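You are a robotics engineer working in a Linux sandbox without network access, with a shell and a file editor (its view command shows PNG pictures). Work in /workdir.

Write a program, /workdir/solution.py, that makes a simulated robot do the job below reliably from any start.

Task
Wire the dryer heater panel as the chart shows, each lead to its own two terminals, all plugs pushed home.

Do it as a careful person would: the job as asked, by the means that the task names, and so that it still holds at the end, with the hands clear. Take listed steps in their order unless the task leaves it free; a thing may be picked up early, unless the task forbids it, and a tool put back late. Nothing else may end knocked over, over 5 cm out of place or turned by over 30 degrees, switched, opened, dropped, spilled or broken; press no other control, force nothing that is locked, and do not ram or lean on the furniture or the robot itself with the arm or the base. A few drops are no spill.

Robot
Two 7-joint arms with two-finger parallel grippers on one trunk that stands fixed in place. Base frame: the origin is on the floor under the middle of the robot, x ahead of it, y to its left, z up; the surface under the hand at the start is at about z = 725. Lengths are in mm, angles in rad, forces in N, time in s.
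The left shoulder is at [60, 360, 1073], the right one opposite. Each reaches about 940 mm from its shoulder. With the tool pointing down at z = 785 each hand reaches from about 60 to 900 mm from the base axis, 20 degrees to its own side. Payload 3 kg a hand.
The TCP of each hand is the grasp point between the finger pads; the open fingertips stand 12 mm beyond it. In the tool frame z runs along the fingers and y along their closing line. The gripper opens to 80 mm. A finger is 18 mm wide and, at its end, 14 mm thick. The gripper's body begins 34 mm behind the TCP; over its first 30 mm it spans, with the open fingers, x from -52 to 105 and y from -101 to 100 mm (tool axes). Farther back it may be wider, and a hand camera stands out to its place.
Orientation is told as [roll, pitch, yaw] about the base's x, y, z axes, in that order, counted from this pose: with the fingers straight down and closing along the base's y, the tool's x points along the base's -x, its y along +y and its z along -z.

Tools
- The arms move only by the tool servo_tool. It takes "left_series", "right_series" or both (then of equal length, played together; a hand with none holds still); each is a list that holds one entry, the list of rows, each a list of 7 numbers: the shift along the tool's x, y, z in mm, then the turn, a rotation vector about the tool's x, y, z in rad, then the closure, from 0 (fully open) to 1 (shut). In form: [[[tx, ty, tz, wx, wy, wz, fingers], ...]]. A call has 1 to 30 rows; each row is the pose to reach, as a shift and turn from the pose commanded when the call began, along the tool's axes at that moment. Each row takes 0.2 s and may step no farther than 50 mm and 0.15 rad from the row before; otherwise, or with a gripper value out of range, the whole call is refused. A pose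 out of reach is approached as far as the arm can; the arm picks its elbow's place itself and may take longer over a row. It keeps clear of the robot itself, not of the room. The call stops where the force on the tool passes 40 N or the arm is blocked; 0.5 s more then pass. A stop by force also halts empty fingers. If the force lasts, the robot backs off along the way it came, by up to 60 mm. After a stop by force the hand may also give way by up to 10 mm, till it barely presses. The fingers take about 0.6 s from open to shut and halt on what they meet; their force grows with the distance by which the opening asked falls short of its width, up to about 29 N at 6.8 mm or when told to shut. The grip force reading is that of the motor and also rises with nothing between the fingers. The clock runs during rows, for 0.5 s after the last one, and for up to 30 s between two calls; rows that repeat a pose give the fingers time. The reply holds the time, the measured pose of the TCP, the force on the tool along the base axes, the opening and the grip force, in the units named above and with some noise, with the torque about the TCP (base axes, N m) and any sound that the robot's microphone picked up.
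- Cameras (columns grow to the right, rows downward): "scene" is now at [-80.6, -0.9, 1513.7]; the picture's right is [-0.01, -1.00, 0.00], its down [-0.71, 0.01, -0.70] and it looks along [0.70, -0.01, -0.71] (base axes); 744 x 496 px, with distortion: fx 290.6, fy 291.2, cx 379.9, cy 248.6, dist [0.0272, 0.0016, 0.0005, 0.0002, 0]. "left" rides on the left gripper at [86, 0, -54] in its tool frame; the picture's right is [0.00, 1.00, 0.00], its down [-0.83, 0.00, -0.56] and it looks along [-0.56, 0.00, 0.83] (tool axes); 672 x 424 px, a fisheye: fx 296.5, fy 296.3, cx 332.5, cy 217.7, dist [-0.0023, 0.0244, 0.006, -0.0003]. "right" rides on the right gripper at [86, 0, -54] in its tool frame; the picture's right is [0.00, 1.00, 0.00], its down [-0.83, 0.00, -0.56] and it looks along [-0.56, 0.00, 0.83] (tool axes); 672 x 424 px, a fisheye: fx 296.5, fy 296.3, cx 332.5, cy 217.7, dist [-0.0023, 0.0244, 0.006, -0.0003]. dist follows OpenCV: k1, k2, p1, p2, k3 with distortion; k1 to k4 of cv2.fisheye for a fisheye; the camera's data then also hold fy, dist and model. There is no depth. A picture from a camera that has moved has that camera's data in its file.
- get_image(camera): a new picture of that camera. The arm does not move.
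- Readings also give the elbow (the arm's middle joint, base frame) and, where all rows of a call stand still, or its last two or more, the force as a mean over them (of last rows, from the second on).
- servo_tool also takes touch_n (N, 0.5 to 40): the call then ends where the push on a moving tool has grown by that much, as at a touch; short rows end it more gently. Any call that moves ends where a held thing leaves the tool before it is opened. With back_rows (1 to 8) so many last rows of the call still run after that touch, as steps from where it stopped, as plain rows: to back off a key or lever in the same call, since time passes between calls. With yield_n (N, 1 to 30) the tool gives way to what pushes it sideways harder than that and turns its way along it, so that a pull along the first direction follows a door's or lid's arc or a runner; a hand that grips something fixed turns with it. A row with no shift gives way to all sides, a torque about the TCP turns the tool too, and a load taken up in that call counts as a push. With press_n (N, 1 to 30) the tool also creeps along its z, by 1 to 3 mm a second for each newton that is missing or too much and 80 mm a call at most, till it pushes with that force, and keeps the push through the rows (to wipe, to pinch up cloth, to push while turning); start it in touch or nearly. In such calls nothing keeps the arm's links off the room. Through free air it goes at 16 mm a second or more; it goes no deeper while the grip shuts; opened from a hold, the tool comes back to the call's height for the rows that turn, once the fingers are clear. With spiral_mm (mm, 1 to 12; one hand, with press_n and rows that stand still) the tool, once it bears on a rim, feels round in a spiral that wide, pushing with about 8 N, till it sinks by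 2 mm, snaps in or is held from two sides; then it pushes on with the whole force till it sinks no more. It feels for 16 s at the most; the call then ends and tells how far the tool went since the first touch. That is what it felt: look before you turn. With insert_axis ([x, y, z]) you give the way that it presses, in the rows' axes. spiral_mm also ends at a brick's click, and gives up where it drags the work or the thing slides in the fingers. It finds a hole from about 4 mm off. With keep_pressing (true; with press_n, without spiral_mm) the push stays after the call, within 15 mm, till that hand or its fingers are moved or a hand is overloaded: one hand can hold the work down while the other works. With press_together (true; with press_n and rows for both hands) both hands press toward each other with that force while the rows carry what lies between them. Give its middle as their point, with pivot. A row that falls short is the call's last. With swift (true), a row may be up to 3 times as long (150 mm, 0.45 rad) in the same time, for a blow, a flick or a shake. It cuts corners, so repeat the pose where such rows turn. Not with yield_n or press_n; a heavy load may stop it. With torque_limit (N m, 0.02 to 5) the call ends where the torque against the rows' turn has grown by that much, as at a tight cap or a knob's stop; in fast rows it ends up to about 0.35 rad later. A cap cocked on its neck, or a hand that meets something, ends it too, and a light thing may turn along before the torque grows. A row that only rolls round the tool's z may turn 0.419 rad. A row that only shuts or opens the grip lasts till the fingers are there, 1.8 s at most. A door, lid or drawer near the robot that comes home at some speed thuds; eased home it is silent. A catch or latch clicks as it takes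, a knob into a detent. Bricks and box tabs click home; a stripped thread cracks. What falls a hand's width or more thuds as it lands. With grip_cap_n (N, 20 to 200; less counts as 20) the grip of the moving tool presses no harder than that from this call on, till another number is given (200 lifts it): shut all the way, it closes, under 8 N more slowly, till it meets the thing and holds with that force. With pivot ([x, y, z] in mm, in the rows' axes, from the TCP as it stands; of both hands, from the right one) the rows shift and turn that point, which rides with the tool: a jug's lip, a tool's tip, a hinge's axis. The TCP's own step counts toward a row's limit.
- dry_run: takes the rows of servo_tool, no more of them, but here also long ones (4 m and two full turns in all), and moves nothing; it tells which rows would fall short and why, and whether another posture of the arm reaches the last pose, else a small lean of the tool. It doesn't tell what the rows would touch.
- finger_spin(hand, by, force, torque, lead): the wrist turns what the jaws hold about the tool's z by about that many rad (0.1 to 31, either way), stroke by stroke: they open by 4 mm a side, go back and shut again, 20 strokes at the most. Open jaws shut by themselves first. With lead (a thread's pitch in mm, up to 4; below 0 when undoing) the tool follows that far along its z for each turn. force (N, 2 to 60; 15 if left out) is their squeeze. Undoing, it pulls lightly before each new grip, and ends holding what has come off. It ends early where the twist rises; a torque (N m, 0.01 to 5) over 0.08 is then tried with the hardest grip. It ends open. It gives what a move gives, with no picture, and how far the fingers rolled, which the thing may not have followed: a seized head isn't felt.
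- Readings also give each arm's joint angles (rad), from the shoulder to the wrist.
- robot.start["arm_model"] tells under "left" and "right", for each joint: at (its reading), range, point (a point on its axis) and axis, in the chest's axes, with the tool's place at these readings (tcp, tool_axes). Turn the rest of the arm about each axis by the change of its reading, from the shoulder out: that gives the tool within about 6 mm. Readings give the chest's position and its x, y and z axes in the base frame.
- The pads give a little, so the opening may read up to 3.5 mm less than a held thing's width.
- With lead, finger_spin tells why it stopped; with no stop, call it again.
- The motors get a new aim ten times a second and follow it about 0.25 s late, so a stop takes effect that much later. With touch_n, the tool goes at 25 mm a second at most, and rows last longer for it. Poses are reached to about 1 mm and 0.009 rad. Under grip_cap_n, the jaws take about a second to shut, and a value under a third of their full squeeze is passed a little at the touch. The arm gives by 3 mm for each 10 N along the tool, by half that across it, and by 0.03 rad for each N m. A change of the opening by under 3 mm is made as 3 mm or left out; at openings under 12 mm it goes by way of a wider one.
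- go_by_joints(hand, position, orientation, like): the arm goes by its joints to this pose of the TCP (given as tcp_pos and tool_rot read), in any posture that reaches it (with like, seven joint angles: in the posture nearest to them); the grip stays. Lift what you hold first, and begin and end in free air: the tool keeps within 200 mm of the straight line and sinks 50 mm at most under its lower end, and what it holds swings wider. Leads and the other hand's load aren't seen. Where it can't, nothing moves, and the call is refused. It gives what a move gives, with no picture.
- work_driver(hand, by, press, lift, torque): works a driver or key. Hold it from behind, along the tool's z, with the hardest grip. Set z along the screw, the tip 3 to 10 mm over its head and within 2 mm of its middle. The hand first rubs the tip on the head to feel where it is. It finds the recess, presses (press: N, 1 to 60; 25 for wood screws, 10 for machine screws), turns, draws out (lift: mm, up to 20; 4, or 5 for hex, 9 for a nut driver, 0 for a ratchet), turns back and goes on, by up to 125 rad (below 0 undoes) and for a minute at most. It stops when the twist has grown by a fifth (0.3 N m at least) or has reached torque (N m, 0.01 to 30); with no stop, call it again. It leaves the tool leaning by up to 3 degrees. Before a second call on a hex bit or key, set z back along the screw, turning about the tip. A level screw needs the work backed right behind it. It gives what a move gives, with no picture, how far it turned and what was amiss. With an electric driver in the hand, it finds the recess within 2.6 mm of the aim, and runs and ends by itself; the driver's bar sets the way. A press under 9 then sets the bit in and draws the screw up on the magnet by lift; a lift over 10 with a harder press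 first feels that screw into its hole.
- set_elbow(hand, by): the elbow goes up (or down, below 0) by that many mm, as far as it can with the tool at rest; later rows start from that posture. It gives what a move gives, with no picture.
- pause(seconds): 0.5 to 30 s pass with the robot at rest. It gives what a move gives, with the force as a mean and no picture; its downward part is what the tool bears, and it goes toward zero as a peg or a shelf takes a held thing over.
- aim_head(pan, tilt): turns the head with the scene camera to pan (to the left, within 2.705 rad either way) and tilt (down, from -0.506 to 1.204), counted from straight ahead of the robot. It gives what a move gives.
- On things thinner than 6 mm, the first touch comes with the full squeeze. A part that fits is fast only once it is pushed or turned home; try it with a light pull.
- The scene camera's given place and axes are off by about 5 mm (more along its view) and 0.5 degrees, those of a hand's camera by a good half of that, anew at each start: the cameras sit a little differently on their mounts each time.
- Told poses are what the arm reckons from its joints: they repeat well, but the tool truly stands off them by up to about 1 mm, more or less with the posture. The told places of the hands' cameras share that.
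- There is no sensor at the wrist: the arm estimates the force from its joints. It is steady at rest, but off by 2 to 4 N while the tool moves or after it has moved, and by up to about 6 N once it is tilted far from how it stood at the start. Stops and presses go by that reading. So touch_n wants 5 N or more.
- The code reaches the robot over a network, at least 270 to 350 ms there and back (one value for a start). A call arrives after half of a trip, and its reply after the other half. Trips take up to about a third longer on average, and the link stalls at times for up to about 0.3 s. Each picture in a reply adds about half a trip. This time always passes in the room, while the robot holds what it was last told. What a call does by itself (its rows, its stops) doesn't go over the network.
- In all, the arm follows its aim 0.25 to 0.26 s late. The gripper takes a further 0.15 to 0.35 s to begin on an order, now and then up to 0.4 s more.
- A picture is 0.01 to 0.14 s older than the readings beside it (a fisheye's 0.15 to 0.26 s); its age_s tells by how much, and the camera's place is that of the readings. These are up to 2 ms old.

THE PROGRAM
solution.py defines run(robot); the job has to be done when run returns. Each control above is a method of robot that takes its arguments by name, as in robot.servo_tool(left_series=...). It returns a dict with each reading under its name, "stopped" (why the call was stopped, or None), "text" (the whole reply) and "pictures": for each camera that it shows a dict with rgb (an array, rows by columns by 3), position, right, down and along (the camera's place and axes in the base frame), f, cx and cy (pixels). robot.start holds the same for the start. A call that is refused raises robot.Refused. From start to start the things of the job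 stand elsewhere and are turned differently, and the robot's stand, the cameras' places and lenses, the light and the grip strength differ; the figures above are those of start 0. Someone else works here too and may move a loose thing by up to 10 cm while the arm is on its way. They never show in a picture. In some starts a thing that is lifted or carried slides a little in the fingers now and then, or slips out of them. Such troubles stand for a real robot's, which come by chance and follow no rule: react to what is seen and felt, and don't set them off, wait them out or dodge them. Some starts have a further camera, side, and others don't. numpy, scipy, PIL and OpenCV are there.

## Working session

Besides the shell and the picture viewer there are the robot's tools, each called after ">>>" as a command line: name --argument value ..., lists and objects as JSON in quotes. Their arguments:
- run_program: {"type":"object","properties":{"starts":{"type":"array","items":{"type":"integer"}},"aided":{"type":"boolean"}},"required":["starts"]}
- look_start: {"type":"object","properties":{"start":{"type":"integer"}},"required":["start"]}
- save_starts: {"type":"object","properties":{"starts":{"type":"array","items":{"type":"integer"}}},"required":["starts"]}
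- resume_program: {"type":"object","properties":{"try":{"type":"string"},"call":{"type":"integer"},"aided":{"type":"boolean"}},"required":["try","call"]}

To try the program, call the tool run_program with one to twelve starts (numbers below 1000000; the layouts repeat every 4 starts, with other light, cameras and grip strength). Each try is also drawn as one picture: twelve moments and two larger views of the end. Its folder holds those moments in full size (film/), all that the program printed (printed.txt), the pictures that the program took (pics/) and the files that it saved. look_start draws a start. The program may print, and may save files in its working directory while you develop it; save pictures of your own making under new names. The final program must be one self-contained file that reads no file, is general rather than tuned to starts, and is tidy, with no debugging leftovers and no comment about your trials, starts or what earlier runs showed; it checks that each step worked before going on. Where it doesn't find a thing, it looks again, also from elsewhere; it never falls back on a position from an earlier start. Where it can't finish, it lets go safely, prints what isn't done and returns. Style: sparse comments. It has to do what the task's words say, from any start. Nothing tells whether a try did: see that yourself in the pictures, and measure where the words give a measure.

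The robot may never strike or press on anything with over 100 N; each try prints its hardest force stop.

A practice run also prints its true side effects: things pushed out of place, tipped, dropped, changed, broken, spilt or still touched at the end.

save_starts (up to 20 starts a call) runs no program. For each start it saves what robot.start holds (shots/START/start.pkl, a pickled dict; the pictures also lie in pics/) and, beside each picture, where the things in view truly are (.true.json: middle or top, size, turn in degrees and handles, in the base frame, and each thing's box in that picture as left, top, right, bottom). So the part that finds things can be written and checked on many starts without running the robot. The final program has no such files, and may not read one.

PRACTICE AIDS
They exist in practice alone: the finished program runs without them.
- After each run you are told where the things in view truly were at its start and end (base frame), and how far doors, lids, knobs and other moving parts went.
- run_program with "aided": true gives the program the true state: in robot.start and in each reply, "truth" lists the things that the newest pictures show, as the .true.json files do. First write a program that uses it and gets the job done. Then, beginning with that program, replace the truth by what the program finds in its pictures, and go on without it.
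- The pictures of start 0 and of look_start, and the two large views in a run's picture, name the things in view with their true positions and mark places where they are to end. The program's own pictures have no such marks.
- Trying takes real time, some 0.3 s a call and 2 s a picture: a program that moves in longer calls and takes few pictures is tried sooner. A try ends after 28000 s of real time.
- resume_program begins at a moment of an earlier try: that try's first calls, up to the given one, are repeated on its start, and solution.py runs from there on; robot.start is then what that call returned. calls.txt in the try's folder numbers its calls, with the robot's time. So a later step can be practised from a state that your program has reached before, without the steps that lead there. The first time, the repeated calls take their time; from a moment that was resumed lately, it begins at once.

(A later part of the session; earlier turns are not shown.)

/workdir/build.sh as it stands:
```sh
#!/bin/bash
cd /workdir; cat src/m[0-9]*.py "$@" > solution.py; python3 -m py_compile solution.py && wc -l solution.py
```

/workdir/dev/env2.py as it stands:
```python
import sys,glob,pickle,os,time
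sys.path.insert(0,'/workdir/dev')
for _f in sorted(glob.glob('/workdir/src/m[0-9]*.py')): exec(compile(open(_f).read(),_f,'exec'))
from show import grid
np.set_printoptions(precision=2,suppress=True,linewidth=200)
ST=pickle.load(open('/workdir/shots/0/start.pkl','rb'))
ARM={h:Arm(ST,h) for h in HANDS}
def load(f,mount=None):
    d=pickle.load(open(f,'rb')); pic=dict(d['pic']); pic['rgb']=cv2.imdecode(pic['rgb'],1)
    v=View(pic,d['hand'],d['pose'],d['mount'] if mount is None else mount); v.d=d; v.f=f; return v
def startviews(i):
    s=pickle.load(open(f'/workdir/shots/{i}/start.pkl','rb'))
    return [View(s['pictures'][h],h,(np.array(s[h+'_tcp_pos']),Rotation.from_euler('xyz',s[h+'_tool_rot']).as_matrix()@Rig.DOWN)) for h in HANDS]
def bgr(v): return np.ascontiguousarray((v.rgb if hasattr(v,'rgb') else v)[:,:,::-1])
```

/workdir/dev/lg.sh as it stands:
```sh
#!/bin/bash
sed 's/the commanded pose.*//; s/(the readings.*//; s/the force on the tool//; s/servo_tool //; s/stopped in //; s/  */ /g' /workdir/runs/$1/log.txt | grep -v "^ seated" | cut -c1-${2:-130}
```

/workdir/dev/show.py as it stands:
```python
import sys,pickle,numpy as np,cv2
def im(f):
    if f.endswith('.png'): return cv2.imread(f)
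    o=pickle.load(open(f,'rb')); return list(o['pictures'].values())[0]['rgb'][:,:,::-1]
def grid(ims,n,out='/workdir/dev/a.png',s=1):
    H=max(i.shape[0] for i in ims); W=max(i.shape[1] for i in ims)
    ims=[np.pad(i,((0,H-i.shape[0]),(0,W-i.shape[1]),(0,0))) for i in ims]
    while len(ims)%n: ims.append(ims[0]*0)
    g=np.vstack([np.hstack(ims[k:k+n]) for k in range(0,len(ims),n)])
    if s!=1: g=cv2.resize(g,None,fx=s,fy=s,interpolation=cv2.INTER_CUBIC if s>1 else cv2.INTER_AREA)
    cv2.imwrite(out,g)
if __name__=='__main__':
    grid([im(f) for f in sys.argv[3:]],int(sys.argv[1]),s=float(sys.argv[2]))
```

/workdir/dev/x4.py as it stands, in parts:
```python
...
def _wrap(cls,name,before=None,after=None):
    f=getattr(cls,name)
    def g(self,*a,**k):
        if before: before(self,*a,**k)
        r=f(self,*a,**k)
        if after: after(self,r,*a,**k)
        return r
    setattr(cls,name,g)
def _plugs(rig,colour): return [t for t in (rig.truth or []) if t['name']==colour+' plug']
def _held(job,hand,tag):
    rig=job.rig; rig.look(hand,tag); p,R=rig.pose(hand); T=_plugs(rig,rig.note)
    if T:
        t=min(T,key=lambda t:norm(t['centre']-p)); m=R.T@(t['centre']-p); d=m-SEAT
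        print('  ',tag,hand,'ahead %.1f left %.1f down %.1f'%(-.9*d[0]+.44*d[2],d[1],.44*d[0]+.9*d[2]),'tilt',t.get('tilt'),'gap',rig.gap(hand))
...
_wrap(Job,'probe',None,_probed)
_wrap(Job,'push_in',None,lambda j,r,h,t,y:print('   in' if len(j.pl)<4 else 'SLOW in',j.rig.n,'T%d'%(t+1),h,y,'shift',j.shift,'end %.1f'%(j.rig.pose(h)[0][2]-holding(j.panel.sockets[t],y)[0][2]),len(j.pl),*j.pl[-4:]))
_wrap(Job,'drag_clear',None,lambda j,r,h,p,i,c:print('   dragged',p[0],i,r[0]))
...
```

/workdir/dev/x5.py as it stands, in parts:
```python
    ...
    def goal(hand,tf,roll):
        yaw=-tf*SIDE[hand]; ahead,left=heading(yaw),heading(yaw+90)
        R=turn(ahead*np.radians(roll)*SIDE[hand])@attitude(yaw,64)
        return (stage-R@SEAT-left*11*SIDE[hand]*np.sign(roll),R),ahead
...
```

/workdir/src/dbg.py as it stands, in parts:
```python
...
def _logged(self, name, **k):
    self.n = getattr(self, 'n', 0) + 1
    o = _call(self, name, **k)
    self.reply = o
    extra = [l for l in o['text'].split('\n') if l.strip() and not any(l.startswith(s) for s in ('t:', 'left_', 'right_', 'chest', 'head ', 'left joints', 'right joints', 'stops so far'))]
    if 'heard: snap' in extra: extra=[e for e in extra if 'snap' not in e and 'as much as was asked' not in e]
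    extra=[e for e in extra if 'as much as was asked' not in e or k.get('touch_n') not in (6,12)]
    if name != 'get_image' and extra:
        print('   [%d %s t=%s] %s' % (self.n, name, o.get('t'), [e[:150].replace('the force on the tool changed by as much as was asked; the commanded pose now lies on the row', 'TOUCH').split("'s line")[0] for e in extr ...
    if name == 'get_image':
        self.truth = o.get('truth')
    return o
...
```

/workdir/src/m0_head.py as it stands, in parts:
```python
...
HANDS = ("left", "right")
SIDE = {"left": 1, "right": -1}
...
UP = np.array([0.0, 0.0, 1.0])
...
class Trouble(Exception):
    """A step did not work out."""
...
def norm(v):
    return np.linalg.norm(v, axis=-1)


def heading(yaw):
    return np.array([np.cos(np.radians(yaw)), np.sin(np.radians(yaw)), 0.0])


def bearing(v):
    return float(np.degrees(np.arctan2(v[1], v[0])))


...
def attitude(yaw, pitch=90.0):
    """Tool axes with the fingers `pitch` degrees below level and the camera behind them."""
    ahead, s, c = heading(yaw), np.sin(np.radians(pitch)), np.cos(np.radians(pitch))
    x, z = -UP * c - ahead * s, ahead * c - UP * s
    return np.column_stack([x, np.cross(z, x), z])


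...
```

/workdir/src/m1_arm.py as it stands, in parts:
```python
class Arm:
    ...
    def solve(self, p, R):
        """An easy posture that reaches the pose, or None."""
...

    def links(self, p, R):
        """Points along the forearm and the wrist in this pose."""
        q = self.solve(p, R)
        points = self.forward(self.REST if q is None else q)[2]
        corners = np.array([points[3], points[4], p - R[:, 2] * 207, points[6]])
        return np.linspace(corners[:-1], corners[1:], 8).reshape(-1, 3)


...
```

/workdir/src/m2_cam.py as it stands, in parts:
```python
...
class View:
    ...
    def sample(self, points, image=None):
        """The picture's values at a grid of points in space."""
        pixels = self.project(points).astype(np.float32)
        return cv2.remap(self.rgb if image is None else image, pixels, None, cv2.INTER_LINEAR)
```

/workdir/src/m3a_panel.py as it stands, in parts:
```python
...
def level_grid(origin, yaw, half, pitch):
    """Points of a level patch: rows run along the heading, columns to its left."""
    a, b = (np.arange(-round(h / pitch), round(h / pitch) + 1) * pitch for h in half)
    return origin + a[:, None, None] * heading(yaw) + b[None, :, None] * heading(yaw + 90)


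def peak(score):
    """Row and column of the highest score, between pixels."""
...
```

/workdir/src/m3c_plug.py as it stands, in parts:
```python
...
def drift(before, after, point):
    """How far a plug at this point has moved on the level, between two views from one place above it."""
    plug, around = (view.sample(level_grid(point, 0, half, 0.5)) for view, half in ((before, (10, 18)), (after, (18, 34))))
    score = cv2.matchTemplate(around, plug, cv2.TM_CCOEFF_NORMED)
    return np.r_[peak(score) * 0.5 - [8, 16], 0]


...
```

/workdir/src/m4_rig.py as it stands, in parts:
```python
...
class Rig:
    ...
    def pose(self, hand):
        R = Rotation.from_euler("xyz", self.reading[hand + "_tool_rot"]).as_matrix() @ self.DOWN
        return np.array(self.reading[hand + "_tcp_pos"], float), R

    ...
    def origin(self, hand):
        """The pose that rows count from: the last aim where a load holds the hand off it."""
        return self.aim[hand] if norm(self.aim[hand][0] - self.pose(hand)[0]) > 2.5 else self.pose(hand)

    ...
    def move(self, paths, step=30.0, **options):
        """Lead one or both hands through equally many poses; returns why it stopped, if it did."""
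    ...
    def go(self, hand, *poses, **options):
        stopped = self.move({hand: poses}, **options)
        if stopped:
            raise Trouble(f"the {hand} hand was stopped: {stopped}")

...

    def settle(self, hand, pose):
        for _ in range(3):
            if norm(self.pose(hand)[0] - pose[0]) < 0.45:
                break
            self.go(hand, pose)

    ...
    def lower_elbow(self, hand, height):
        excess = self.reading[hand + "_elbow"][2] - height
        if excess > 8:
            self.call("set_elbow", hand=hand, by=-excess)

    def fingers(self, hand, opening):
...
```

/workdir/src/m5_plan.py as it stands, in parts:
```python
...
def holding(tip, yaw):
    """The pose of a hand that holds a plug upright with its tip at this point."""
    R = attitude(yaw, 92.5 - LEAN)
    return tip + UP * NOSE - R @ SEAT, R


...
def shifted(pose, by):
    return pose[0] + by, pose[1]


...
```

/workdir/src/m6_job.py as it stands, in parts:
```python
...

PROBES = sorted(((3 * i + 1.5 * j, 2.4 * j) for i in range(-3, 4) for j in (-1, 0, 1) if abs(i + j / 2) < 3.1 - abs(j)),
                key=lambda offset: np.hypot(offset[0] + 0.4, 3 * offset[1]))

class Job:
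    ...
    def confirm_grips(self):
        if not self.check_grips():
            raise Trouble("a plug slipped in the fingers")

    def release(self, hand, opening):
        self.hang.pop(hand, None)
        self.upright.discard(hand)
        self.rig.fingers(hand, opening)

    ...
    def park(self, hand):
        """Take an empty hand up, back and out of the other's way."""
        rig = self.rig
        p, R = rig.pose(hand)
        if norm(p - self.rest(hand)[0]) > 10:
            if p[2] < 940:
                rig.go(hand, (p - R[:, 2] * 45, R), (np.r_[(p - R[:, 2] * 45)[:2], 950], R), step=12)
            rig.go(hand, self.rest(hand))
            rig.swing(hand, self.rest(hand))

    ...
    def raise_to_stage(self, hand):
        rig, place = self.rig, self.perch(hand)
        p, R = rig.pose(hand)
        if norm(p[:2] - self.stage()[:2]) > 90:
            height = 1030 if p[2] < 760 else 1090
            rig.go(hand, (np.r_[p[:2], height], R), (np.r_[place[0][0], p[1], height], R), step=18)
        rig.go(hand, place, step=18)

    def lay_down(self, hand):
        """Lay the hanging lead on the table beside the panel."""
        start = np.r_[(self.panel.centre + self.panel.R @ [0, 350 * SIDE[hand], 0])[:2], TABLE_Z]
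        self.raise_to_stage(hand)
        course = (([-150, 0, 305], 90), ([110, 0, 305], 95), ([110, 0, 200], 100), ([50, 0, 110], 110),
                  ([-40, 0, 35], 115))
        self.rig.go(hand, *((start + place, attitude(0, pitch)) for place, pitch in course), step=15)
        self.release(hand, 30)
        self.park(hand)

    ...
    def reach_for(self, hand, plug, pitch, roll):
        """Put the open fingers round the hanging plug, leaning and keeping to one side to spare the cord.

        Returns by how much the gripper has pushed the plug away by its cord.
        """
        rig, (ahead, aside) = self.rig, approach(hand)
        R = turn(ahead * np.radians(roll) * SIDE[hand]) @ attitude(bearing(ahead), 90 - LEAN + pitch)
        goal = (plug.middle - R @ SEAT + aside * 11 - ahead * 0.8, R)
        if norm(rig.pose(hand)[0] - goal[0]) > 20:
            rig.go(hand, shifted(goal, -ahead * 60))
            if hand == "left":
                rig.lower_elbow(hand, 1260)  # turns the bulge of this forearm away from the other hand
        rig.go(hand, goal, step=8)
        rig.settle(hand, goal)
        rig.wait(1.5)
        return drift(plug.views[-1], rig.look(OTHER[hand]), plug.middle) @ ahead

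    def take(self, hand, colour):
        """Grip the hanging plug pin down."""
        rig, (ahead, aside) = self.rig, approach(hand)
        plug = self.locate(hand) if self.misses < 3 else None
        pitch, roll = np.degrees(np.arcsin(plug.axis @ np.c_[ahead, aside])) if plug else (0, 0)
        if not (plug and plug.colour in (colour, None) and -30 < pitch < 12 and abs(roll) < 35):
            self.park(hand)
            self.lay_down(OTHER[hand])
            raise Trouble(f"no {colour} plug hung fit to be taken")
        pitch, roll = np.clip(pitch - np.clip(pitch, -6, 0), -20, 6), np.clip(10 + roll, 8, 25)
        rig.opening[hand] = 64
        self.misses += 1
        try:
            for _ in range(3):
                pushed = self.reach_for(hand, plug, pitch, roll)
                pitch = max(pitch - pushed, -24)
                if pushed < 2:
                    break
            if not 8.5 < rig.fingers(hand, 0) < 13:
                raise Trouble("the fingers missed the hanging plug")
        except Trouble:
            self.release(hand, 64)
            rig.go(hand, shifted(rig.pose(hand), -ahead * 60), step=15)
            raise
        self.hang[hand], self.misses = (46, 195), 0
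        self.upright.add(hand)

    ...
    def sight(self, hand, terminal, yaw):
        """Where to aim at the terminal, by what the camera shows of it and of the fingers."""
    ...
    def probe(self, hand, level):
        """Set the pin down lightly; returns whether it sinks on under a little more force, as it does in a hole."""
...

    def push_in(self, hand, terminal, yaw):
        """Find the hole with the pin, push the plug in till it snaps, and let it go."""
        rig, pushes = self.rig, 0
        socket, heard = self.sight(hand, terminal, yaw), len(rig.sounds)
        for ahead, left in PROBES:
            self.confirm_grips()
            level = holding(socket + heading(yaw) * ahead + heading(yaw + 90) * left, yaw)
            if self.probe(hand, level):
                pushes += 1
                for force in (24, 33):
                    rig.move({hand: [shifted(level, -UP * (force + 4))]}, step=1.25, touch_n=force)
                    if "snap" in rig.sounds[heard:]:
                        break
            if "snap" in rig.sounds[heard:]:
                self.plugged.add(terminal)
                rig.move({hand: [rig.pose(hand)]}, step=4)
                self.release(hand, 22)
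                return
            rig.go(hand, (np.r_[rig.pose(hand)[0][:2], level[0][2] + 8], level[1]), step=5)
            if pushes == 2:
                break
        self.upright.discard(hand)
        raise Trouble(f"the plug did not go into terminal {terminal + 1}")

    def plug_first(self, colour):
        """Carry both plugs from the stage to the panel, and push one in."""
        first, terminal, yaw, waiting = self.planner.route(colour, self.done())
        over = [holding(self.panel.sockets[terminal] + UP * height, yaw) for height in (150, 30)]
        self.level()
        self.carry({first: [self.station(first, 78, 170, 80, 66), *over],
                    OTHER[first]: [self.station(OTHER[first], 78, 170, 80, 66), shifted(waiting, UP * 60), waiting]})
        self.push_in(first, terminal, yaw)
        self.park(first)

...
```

View /workdir/dev/a.png

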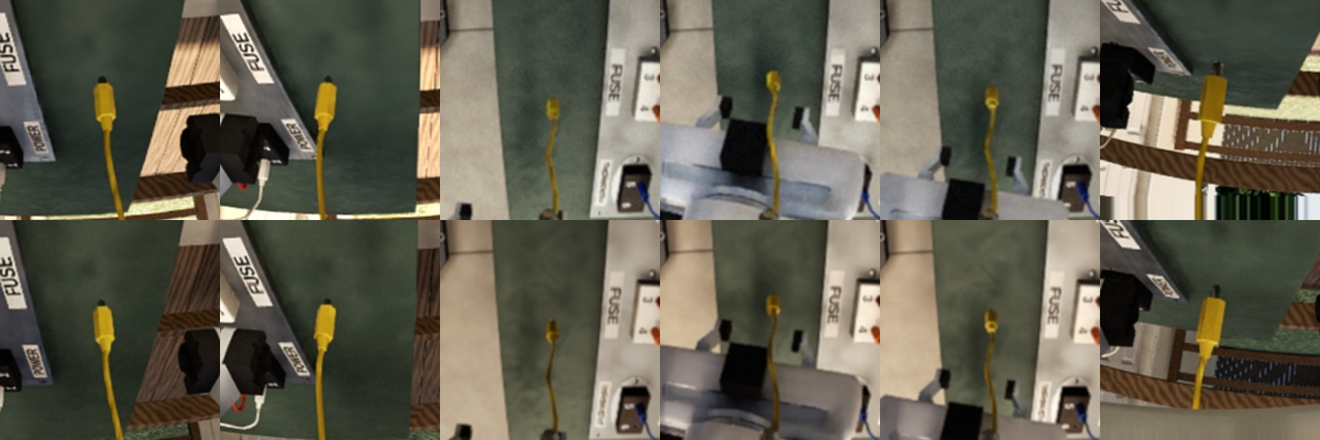

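```bash
cd /workdir; cat > dev/t17.py <<'EOF'
exec(open('/workdir/dev/env2.py').read())
def drift2(before, after, point):
    plug, around = (view.sample(level_grid(point, 0, half, 0.5)) for view, half in ((before, (10, 18)), (after, (20, 58))))
    score = cv2.matchTemplate(around, plug, cv2.TM_CCOEFF_NORMED)
    return np.r_[peak(score) * 0.5 - [10, 40], 0],score.max()
out=[]
for run in sorted(glob.glob('runs/033*')):
    fs=sorted(glob.glob(run+'/v*'))
    for i,f in enumerate(fs):
        if 'locate' in f: last=f
        if 'reach_for' not in f: continue
        a,b=load(last),load(f); T=[[t for t in v.d['truth'] if t['name']==a.d['note']+' plug' and 770<t['centre'][2]<830] for v in (a,b)]
        pt=np.array(T[0][0]['centre']) if T[0] else np.array([570,30,792.])
        d,s=drift2(a,b,pt); tr=np.array(T[1][0]['centre'])-pt if T[0] and T[1] else None
        if tr is not None: out.append((d-tr)[1]*(1 if a.hand=='left' else -1))
        if s<.75 or abs(d[1])>5 or (tr is not None and abs(out[-1])>2): print(f[5:],a.d['note'],d,'%.2f'%s,tr)
print(np.mean(out),np.std(out),len(out))
EOF
python3 dev/t17.py
```

```text
033_start24/v0494_left_reach_for.pkl orange [ 0.78 -0.01  0.  ] 0.72 [ 0. -1.  0.]
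033_start24/v0609_left_reach_for.pkl yellow [ 0.61 30.97  0.  ] 0.82 [ 0. 28. -2.]
033_start24/v0632_left_reach_for.pkl yellow [0.24 1.54 0.  ] 0.70 [-1.  0.  0.]
033_start25/v0478_left_reach_for.pkl orange [-0.79 -0.63  0.  ] 0.66 [-1. -2.  0.]
033_start25/v0579_left_reach_for.pkl yellow [-0.54  0.78  0.  ] 0.67 [ 0.  1. -1.]
033_start27/v0695_left_reach_for.pkl yellow [0.15 3.15 0.  ] 0.85 [0. 1. 0.]
033_start28/v0437_left_reach_for.pkl white [ 10.  -32.4   0. ] 0.23 None
033_start28/v0443_left_reach_for.pkl white [ 0.08 -0.61  0.  ] 0.50 None
033_start28/v0795_left_reach_for.pkl orange [-0.55 -1.29  0.  ] 0.60 [ 0. -1.  1.]
033_start28/v0896_left_reach_for.pkl yellow [ 0.89 29.92  0.  ] 0.52 [ 1. 26. -2.]
033_start28/v0920_left_reach_for.pkl yellow [ 1.09 -3.54  0.  ] 0.52 [ 1. -1.  0.]
033_start28/v0924_left_reach_for.pkl yellow [ 0.44 -0.86  0.  ] 0.62 [ 1. -1.  0.]
033_start29/v0610_left_reach_for.pkl yellow [-0.11  2.28  0.  ] 0.80 [ 0.  0. -1.]
033_start30/v0733_left_reach_for.pkl yellow [-1.45 -1.87  0.  ] 0.66 [-1. -2.  0.]
0.4716121299012836 0.7757574256281076 96
```

```bash
cd /workdir; python3 - <<'EOF'
def sub(f,a,b):
    s=open(f).read(); assert s.count(a)==1,(f,a,s.count(a)); open(f,'w').write(s.replace(a,b))
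sub('src/m3c_plug.py','''    plug, around = (view.sample(level_grid(point, 0, half, 0.5)) for view, half in ((before, (10, 18)), (after, (18, 34))))
    score = cv2.matchTemplate(around, plug, cv2.TM_CCOEFF_NORMED)
    return np.r_[peak(score) * 0.5 - [8, 16], 0]
''','''    plug, around = before.sample(level_grid(point, 0, (10, 18), 0.5)), after.sample(level_grid(point, 0, (20, 58), 0.5))
    score = cv2.matchTemplate(around, plug, cv2.TM_CCOEFF_NORMED)
    return np.r_[peak(score) * 0.5 - [10, 40], 0] * (score.max() > 0.4)
''')
f='src/m6_job.py'
sub(f,'''        if norm(rig.pose(hand)[0] - goal[0]) > 20:
            rig.go(hand, shifted(goal, -ahead * 60))
            if hand == "left":
                rig.lower_elbow(hand, 1260)  # turns the bulge of this forearm away from the other hand
        rig.go(hand, goal, step=8)
''','''        lane = shifted(goal, aside * (5 + 3 * self.misses))
        if norm(rig.pose(hand)[0] - goal[0]) > 20:
            rig.go(hand, shifted(lane, -ahead * 60))
            if hand == "left":
                rig.lower_elbow(hand, 1260)  # turns the bulge of this forearm away from the other hand
            rig.go(hand, lane, step=8)
        rig.go(hand, goal, step=3)
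''')
sub(f,'np.clip(10 + roll, 8, 25)\n        rig.opening[hand] = 64\n','np.clip(10 + roll, 10, 25)\n')
sub(f,'''            for _ in range(3):
                pushed = self.reach_for(hand, plug, pitch, roll)
                pitch = max(pitch - pushed, -24)
                if pushed < 2:
                    break
            if not 8.5 < rig.fingers(hand, 0) < 13:
                raise Trouble("the fingers missed the hanging plug")
        except Trouble:
            self.release(hand, 64)
''','''            for _ in range(3):
                pushed = self.reach_for(hand, plug, pitch, roll)
                pitch = max(pitch - pushed, -24)
                if not 2.5 < pushed < 12:
                    break
            if pushed > 7 or not 8.5 < rig.fingers(hand, 0) < 13:
                raise Trouble("the fingers missed the hanging plug")
        except Trouble:
            self.release(hand, 80)
''')
s=open(f).read()
a=s.index('    def push_in(self'); b=s.index('    def plug_first(self')
s=s[:a]+'''    def press(self, hand, level, yaw, heard):
        """Push on a plug whose pin is in the hole, rocking it a little; returns whether it has snapped home.

        The arm gives way sideways under load, which would jam the pin, so each step takes that back.
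        """
        rig = self.rig
        for ahead, force in ((-0.5, 21), (-2, 21), (-3.5, 21), (1, 21), (2.5, 21), (-1, 28)):
            for _ in range(6):
                astray = (rig.pose(hand)[0] - level[0] - heading(yaw) * ahead) * [1, 1, 0]
                missing = force - rig.force(hand)[2]
                if "snap" in rig.sounds[heard:]:
                    rig.nudge(hand, -UP * 8, touch_n=max(missing, 6))
                    return True
                if missing < 2.5 and norm(astray) < 0.5:
                    break
                rig.nudge(hand, -astray - UP * np.clip(0.4 * missing, -2, 3))
        return "snap" in rig.sounds[heard:]

    def push_in(self, hand, terminal, yaw):
        """Find the hole with the pin, push the plug in till it snaps, and let it go."""
        rig, pushes = self.rig, 0
        socket, heard = self.sight(hand, terminal, yaw), len(rig.sounds)
        for ahead, left in PROBES:
            self.confirm_grips()
            level = holding(socket + heading(yaw) * ahead + heading(yaw + 90) * left, yaw)
            if self.probe(hand, level) or "snap" in rig.sounds[heard:]:
                pushes += 1
                if self.press(hand, level, yaw, heard):
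                    self.plugged.add(terminal)
                    rig.move({hand: [rig.pose(hand)]}, step=4)
                    self.release(hand, 22)
                    return
            rig.go(hand, rig.pose(hand), (np.r_[rig.pose(hand)[0][:2], level[0][2] + 8], level[1]), step=5)
            if pushes == 2:
                break
        self.upright.discard(hand)
        raise Trouble(f"the plug did not go into terminal {terminal + 1}")

'''+s[b:]
s=s.replace('''PROBES = sorted(((3 * i + 1.5 * j, 2.4 * j) for i in range(-3, 4) for j in (-1, 0, 1) if abs(i + j / 2) < 3.1 - abs(j)),
                key=lambda offset: np.hypot(offset[0] + 0.4, 3 * offset[1]))''','''# where the pin feels for the hole: (ahead, left) of the place sighted
PROBES = [(ahead - 0.5, 0) for ahead in (0, -2.8, 2.8, -5.6, 5.6, -8.4, 8.4)] + [
    (ahead - 0.5, left) for ahead in (-1.5, 1.5, -4.5, 4.5) for left in (-2.2, 2.2)]''')
open(f,'w').write(s)
sub('src/m4_rig.py','''    def settle(self''','''    def nudge(self, hand, by, **options):
        self.move({hand: [shifted(self.origin(hand), by)]}, step=1.5, **options)

    def settle(self''')
sub('dev/x4.py','''_wrap(Job,'push_in',None''','''def _pb(j,h,l,y,k): j.n0=j.rig.n
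def _pa(j,r,h,l,y,k):
    j.pl.append('P%d%s'%(j.rig.n-j.n0,'+' if r else '-'))
    if not r: print('   press failed',j.rig.n,*j.pl); _held(j,h,'pressed')
_wrap(Job,'press',_pb,_pa)
_wrap(Job,'push_in',None''')
sub('dev/x4.py',"len(j.pl)<4","len(j.pl)<6")
sub('src/dbg.py',"k.get('touch_n') not in (6,12)]","k.get('touch_n') in (14,18)]")
EOF
grep -n "opening\[hand\]" src/m6_job.py; cat > dev/x9.py <<'EOF'
def run(robot):
    job=Job(robot); rig=job.rig; rig.note='blue'; h='left'; job.pl=[]
    p,R=rig.pose(h); yaw=bearing(R[:,2])
    for a in (OFF,):
        level=(p+heading(yaw)*a,R); rig.go(h,shifted((p,R),UP*8),step=5)
        r=job.probe(h,level); print(a,r,job.pl)
        print(job.press(h,level,yaw,0),job.pl,rig.force(h)); _held(job,h,'end'); print(_plugs(rig,'blue'))
OFF=1.0
EOF
./build.sh src/dbg.py dev/x4.py dev/x9.py
```

```text
172:        rig.opening[hand] = 80
183:        rig.opening[hand] = 18 if inward else 26
243:        rig.opening[hand] = 80
423:        rig.opening[hand] = 24
460:            self.release(hand, max(self.rig.opening[hand], 22))
1492 solution.py
```

>>> resume_program --try "runs/033_start26" --call 208 --aided true

```text
start 26: the program ran to its end; ended at 468 s after 13 calls; force stops 0; side effects: heater blue lead a is still touched; heater blue lead is still touched; picture: runs/036_start26/film.png
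truly, at the start (base frame, mm): red lead middle [756.0, -323.0, 729.0]; red plug middle [631.0, -273.0, 730.0], turned 160.0 degrees; red plug middle [883.0, -367.0, 730.0], turned 164.0 degrees; orange lead middle [797.0, 425.0, 728.0]; orange plug middle [662.0, 429.0, 730.0], turned -175.0 degrees; orange plug middle [932.0, 421.0, 730.0], turned 171.0 degrees; yellow lead middle [703.0, 267.0, 728.0]; yellow plug middle [570.0, 246.0, 730.0], turned -165.0 degrees; yellow plug middle [836.0, 288.0, 730.0], turned -178.0 degrees; blue lead middle [772.0, 308.0, 728.0]; blue plug middle [638.0, 325.0, 730.0], turned -180.0 degrees; blue plug middle [906.0, 292.0, 730.0], turned 167.0 degrees; purple lead middle [679.0, -211.0, 728.0]; purple plug middle [548.0, -180.0, 730.0], turned 173.0 degrees; purple plug middle [811.0, -241.0, 730.0], turned 160.0 degrees; white lead middle [773.0, -304.0, 728.0]
truly, at the end (base frame, mm): red lead middle [756.0, -323.0, 729.0]; red plug middle [631.0, -273.0, 730.0], turned 160.0 degrees; red plug middle [883.0, -367.0, 730.0], turned 164.0 degrees; orange lead middle [797.0, 425.0, 728.0]; orange plug middle [662.0, 429.0, 730.0], turned -175.0 degrees; yellow lead middle [703.0, 267.0, 728.0]; yellow plug middle [570.0, 246.0, 730.0], turned -165.0 degrees; blue lead middle [741.0, -33.0, 815.0]; blue plug middle [690.0, -102.0, 772.0], turned -48.0 degrees; blue plug middle [790.0, 11.0, 772.0], turned -103.0 degrees; purple lead middle [792.0, 97.0, 841.0]; purple plug middle [790.0, 49.0, 772.0], turned 82.0 degrees; white lead middle [773.0, -304.0, 728.0]; white plug middle [643.0, -337.0, 730.0], turned -164.0 degrees; white plug middle [903.0, -268.0, 730.0], turned -171.0 degrees; wiring chart middle [989.0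, 29.0, 861.0], turned -84.0 degrees
1.0 True ['-1.8/-4.7']
True ['-1.8/-4.7', 'P5+'] [ 1.1  2.4 -1.1]
   end left ahead 0.4 left -0.5 down 1.3 tilt 3 gap 11.1
[{'name': 'blue plug', 'centre': [690.0, -102.0, 772.0], 'size': [11.0, 12.0, 42.0], 'yaw': -48.0, 'tilt': 3, 'foot_top_z': [752.0, 793.0]}, {'name': 'blue plug', 'centre': [790.0, 11.0, 772.0], 'size': [11.0, 12.0, 42.0], 'yaw': -103.0, 'tilt': 1, 'foot_top_z': [752.0, 793.0]}]
```

```bash
cd /workdir; dev/lg.sh 033_start20 160 | grep -v '^ \[' | sed -n '/Setback/,/SLOW/p'; python3 - <<'EOF'
def sub(f,a,b):
    s=open(f).read(); assert s.count(a)==1,(f,a,s.count(a)); open(f,'w').write(s.replace(a,b))
sub('src/m1_arm.py','''    def links(self''','''    def within_reach(self, p, R):
        """The pose, drawn in toward the robot as far as is needed to reach it with ease."""
        for back in range(0, 200, 15):
            q = self.solve(p - [back, 0, 0], R)
            if q is not None and q[3] > 0.65:
                return p - [back, 0, 0], R
        return p, R

    def links(self''')
f='src/m6_job.py'
sub(f,'''            rig.go(hand, (np.r_[p[:2], height], R), (np.r_[place[0][0], p[1], height], R), step=18)
''','''            above = rig.arms[hand].within_reach(np.r_[p[:2], height], R)
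            rig.move({hand: [above]}, step=18)
            rig.go(hand, (np.r_[place[0][0], p[1], height], R), step=18)
''')
sub(f,'''                rig.go(hand, (p - R[:, 2] * 45, R), (np.r_[(p - R[:, 2] * 45)[:2], 950], R), step=12)
''','''                back = p - R[:, 2] * 45
                rig.go(hand, (back, R), rig.arms[hand].within_reach(np.r_[back[:2], 950], R), step=12)
''')
sub(f,'''        course = (([-150, 0, 305], 90), ([110, 0, 305], 95), ([110, 0, 200], 100), ([50, 0, 110], 110),
                  ([-40, 0, 35], 115))
        self.rig.go(hand, *((start + place, attitude(0, pitch)) for place, pitch in course), step=15)
''','''        course = (([-150, 0, 305], 90), ([110, 0, 305], 70), ([110, 0, 200], 80), ([50, 0, 110], 95),
                  ([-40, 0, 35], 110))
        poses = (self.rig.arms[hand].within_reach(start + place, attitude(0, pitch)) for place, pitch in course)
        self.rig.go(hand, *poses, step=15)
''')
sub(f,'-30 < pitch < 12','-42 < pitch < 20')
sub(f,'np.clip(pitch - np.clip(pitch, -6, 0), -20, 6)','np.clip(pitch - np.clip(pitch, -6, 0), -24, 6)')
sub(f,'max(pitch - pushed, -24)','max(pitch - pushed, -30)')
EOF
cat > /tmp/t.py <<'EOF'
exec(open('/workdir/dev/env2.py').read())
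for h in HANDS:
    start=np.array([740,30+350*SIDE[h],725.])
    for place,pitch in (([-150, 0, 305], 90), ([110, 0, 305], 70), ([110, 0, 200], 80), ([50, 0, 110], 95),([-40, 0, 35], 110),([110,0,305],95),([50,0,305],90),([50,0,200],100)):
        p=ARM[h].within_reach(start+place,attitude(0,pitch)); print(h,place,pitch,p[0]-start,ARM[h].solve(*p))
EOF
python3 /tmp/t.py
```

```text
Setback 251 blue push_in<plug_first the plug did not go into terminal 10
 hang 265 right [-2.4 9.4 13.7] err [-0.9 0.6 2.7] tilt 36 [ 0. -29.] [87. 71. 94.] blue
 pushed 4.5 pitch -20.0 roll 8
 pushed 2.0 pitch -24.0 roll 8
 pushed 2.8 pitch -24.0 roll 8
 taken right ahead 1.5 left 3.8 down 4.2 tilt 36 gap 10.0
 hover right ahead 7.0 left 2.9 down 2.8 tilt 10 gap 10.0
SLOW in 315 T10 right 80.0 shift [-2.3 -2.9 0.7] end -13.5 4 -0.5/-0.6 -0.4/-0.5 -0.7/-0.7 -0.5/-2.1
left [-150, 0, 305] 90 [-150.    0.  305.] [-0.07 -0.01  0.03  2.19  0.    0.96 -0.04]
left [110, 0, 305] 70 [110.   0. 305.] [-0.07  0.63  0.05  1.37 -0.03  0.79 -0.01]
left [110, 0, 200] 80 [110.   0. 200.] [-0.07  0.84  0.06  1.22 -0.05  0.9  -0.  ]
left [50, 0, 110] 95 [ 50.   0. 110.] [-0.06  0.91  0.05  1.28 -0.05  1.04 -0.  ]
left [-40, 0, 35] 110 [-40.   0.  35.] [-0.06  0.91  0.04  1.45 -0.05  1.13 -0.  ]
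left [110, 0, 305] 95 [ 80.   0. 305.] [-0.06  0.91  0.09  0.77 -0.07  1.55 -0.  ]
left [50, 0, 305] 90 [ 50.   0. 305.] [-0.07  0.63  0.06  1.27 -0.04  1.25 -0.01]
left [50, 0, 200] 100 [ 50.   0. 200.] [-0.07  0.86  0.06  1.11 -0.05  1.35 -0.  ]
right [-150, 0, 305] 90 [-150.    0.  305.] [-0.01 -0.    0.09  2.18  0.    0.96  0.08]
right [110, 0, 305] 70 [110.   0. 305.] [-0.01  0.64  0.08  1.36 -0.09  0.8   0.1 ]
right [110, 0, 200] 80 [110.   0. 200.] [-0.    0.85  0.08  1.22 -0.09  0.91  0.09]
right [50, 0, 110] 95 [ 50.   0. 110.] [-0.    0.91  0.08  1.27 -0.07  1.05  0.09]
right [-40, 0, 35] 110 [-40.   0.  35.] [-0.    0.92  0.08  1.45 -0.05  1.13  0.08]
right [110, 0, 305] 95 [ 80.   0. 305.] [ 0.    0.92  0.11  0.75 -0.08  1.56  0.08]
right [50, 0, 305] 90 [ 50.   0. 305.] [-0.01  0.63  0.09  1.26 -0.06  1.25  0.08]
right [50, 0, 200] 100 [ 50.   0. 200.] [-0.01  0.87  0.1   1.1  -0.06  1.35  0.08]
```

```bash
cd /workdir; ./build.sh src/dbg.py dev/x4.py
```

```text
1496 solution.py
```

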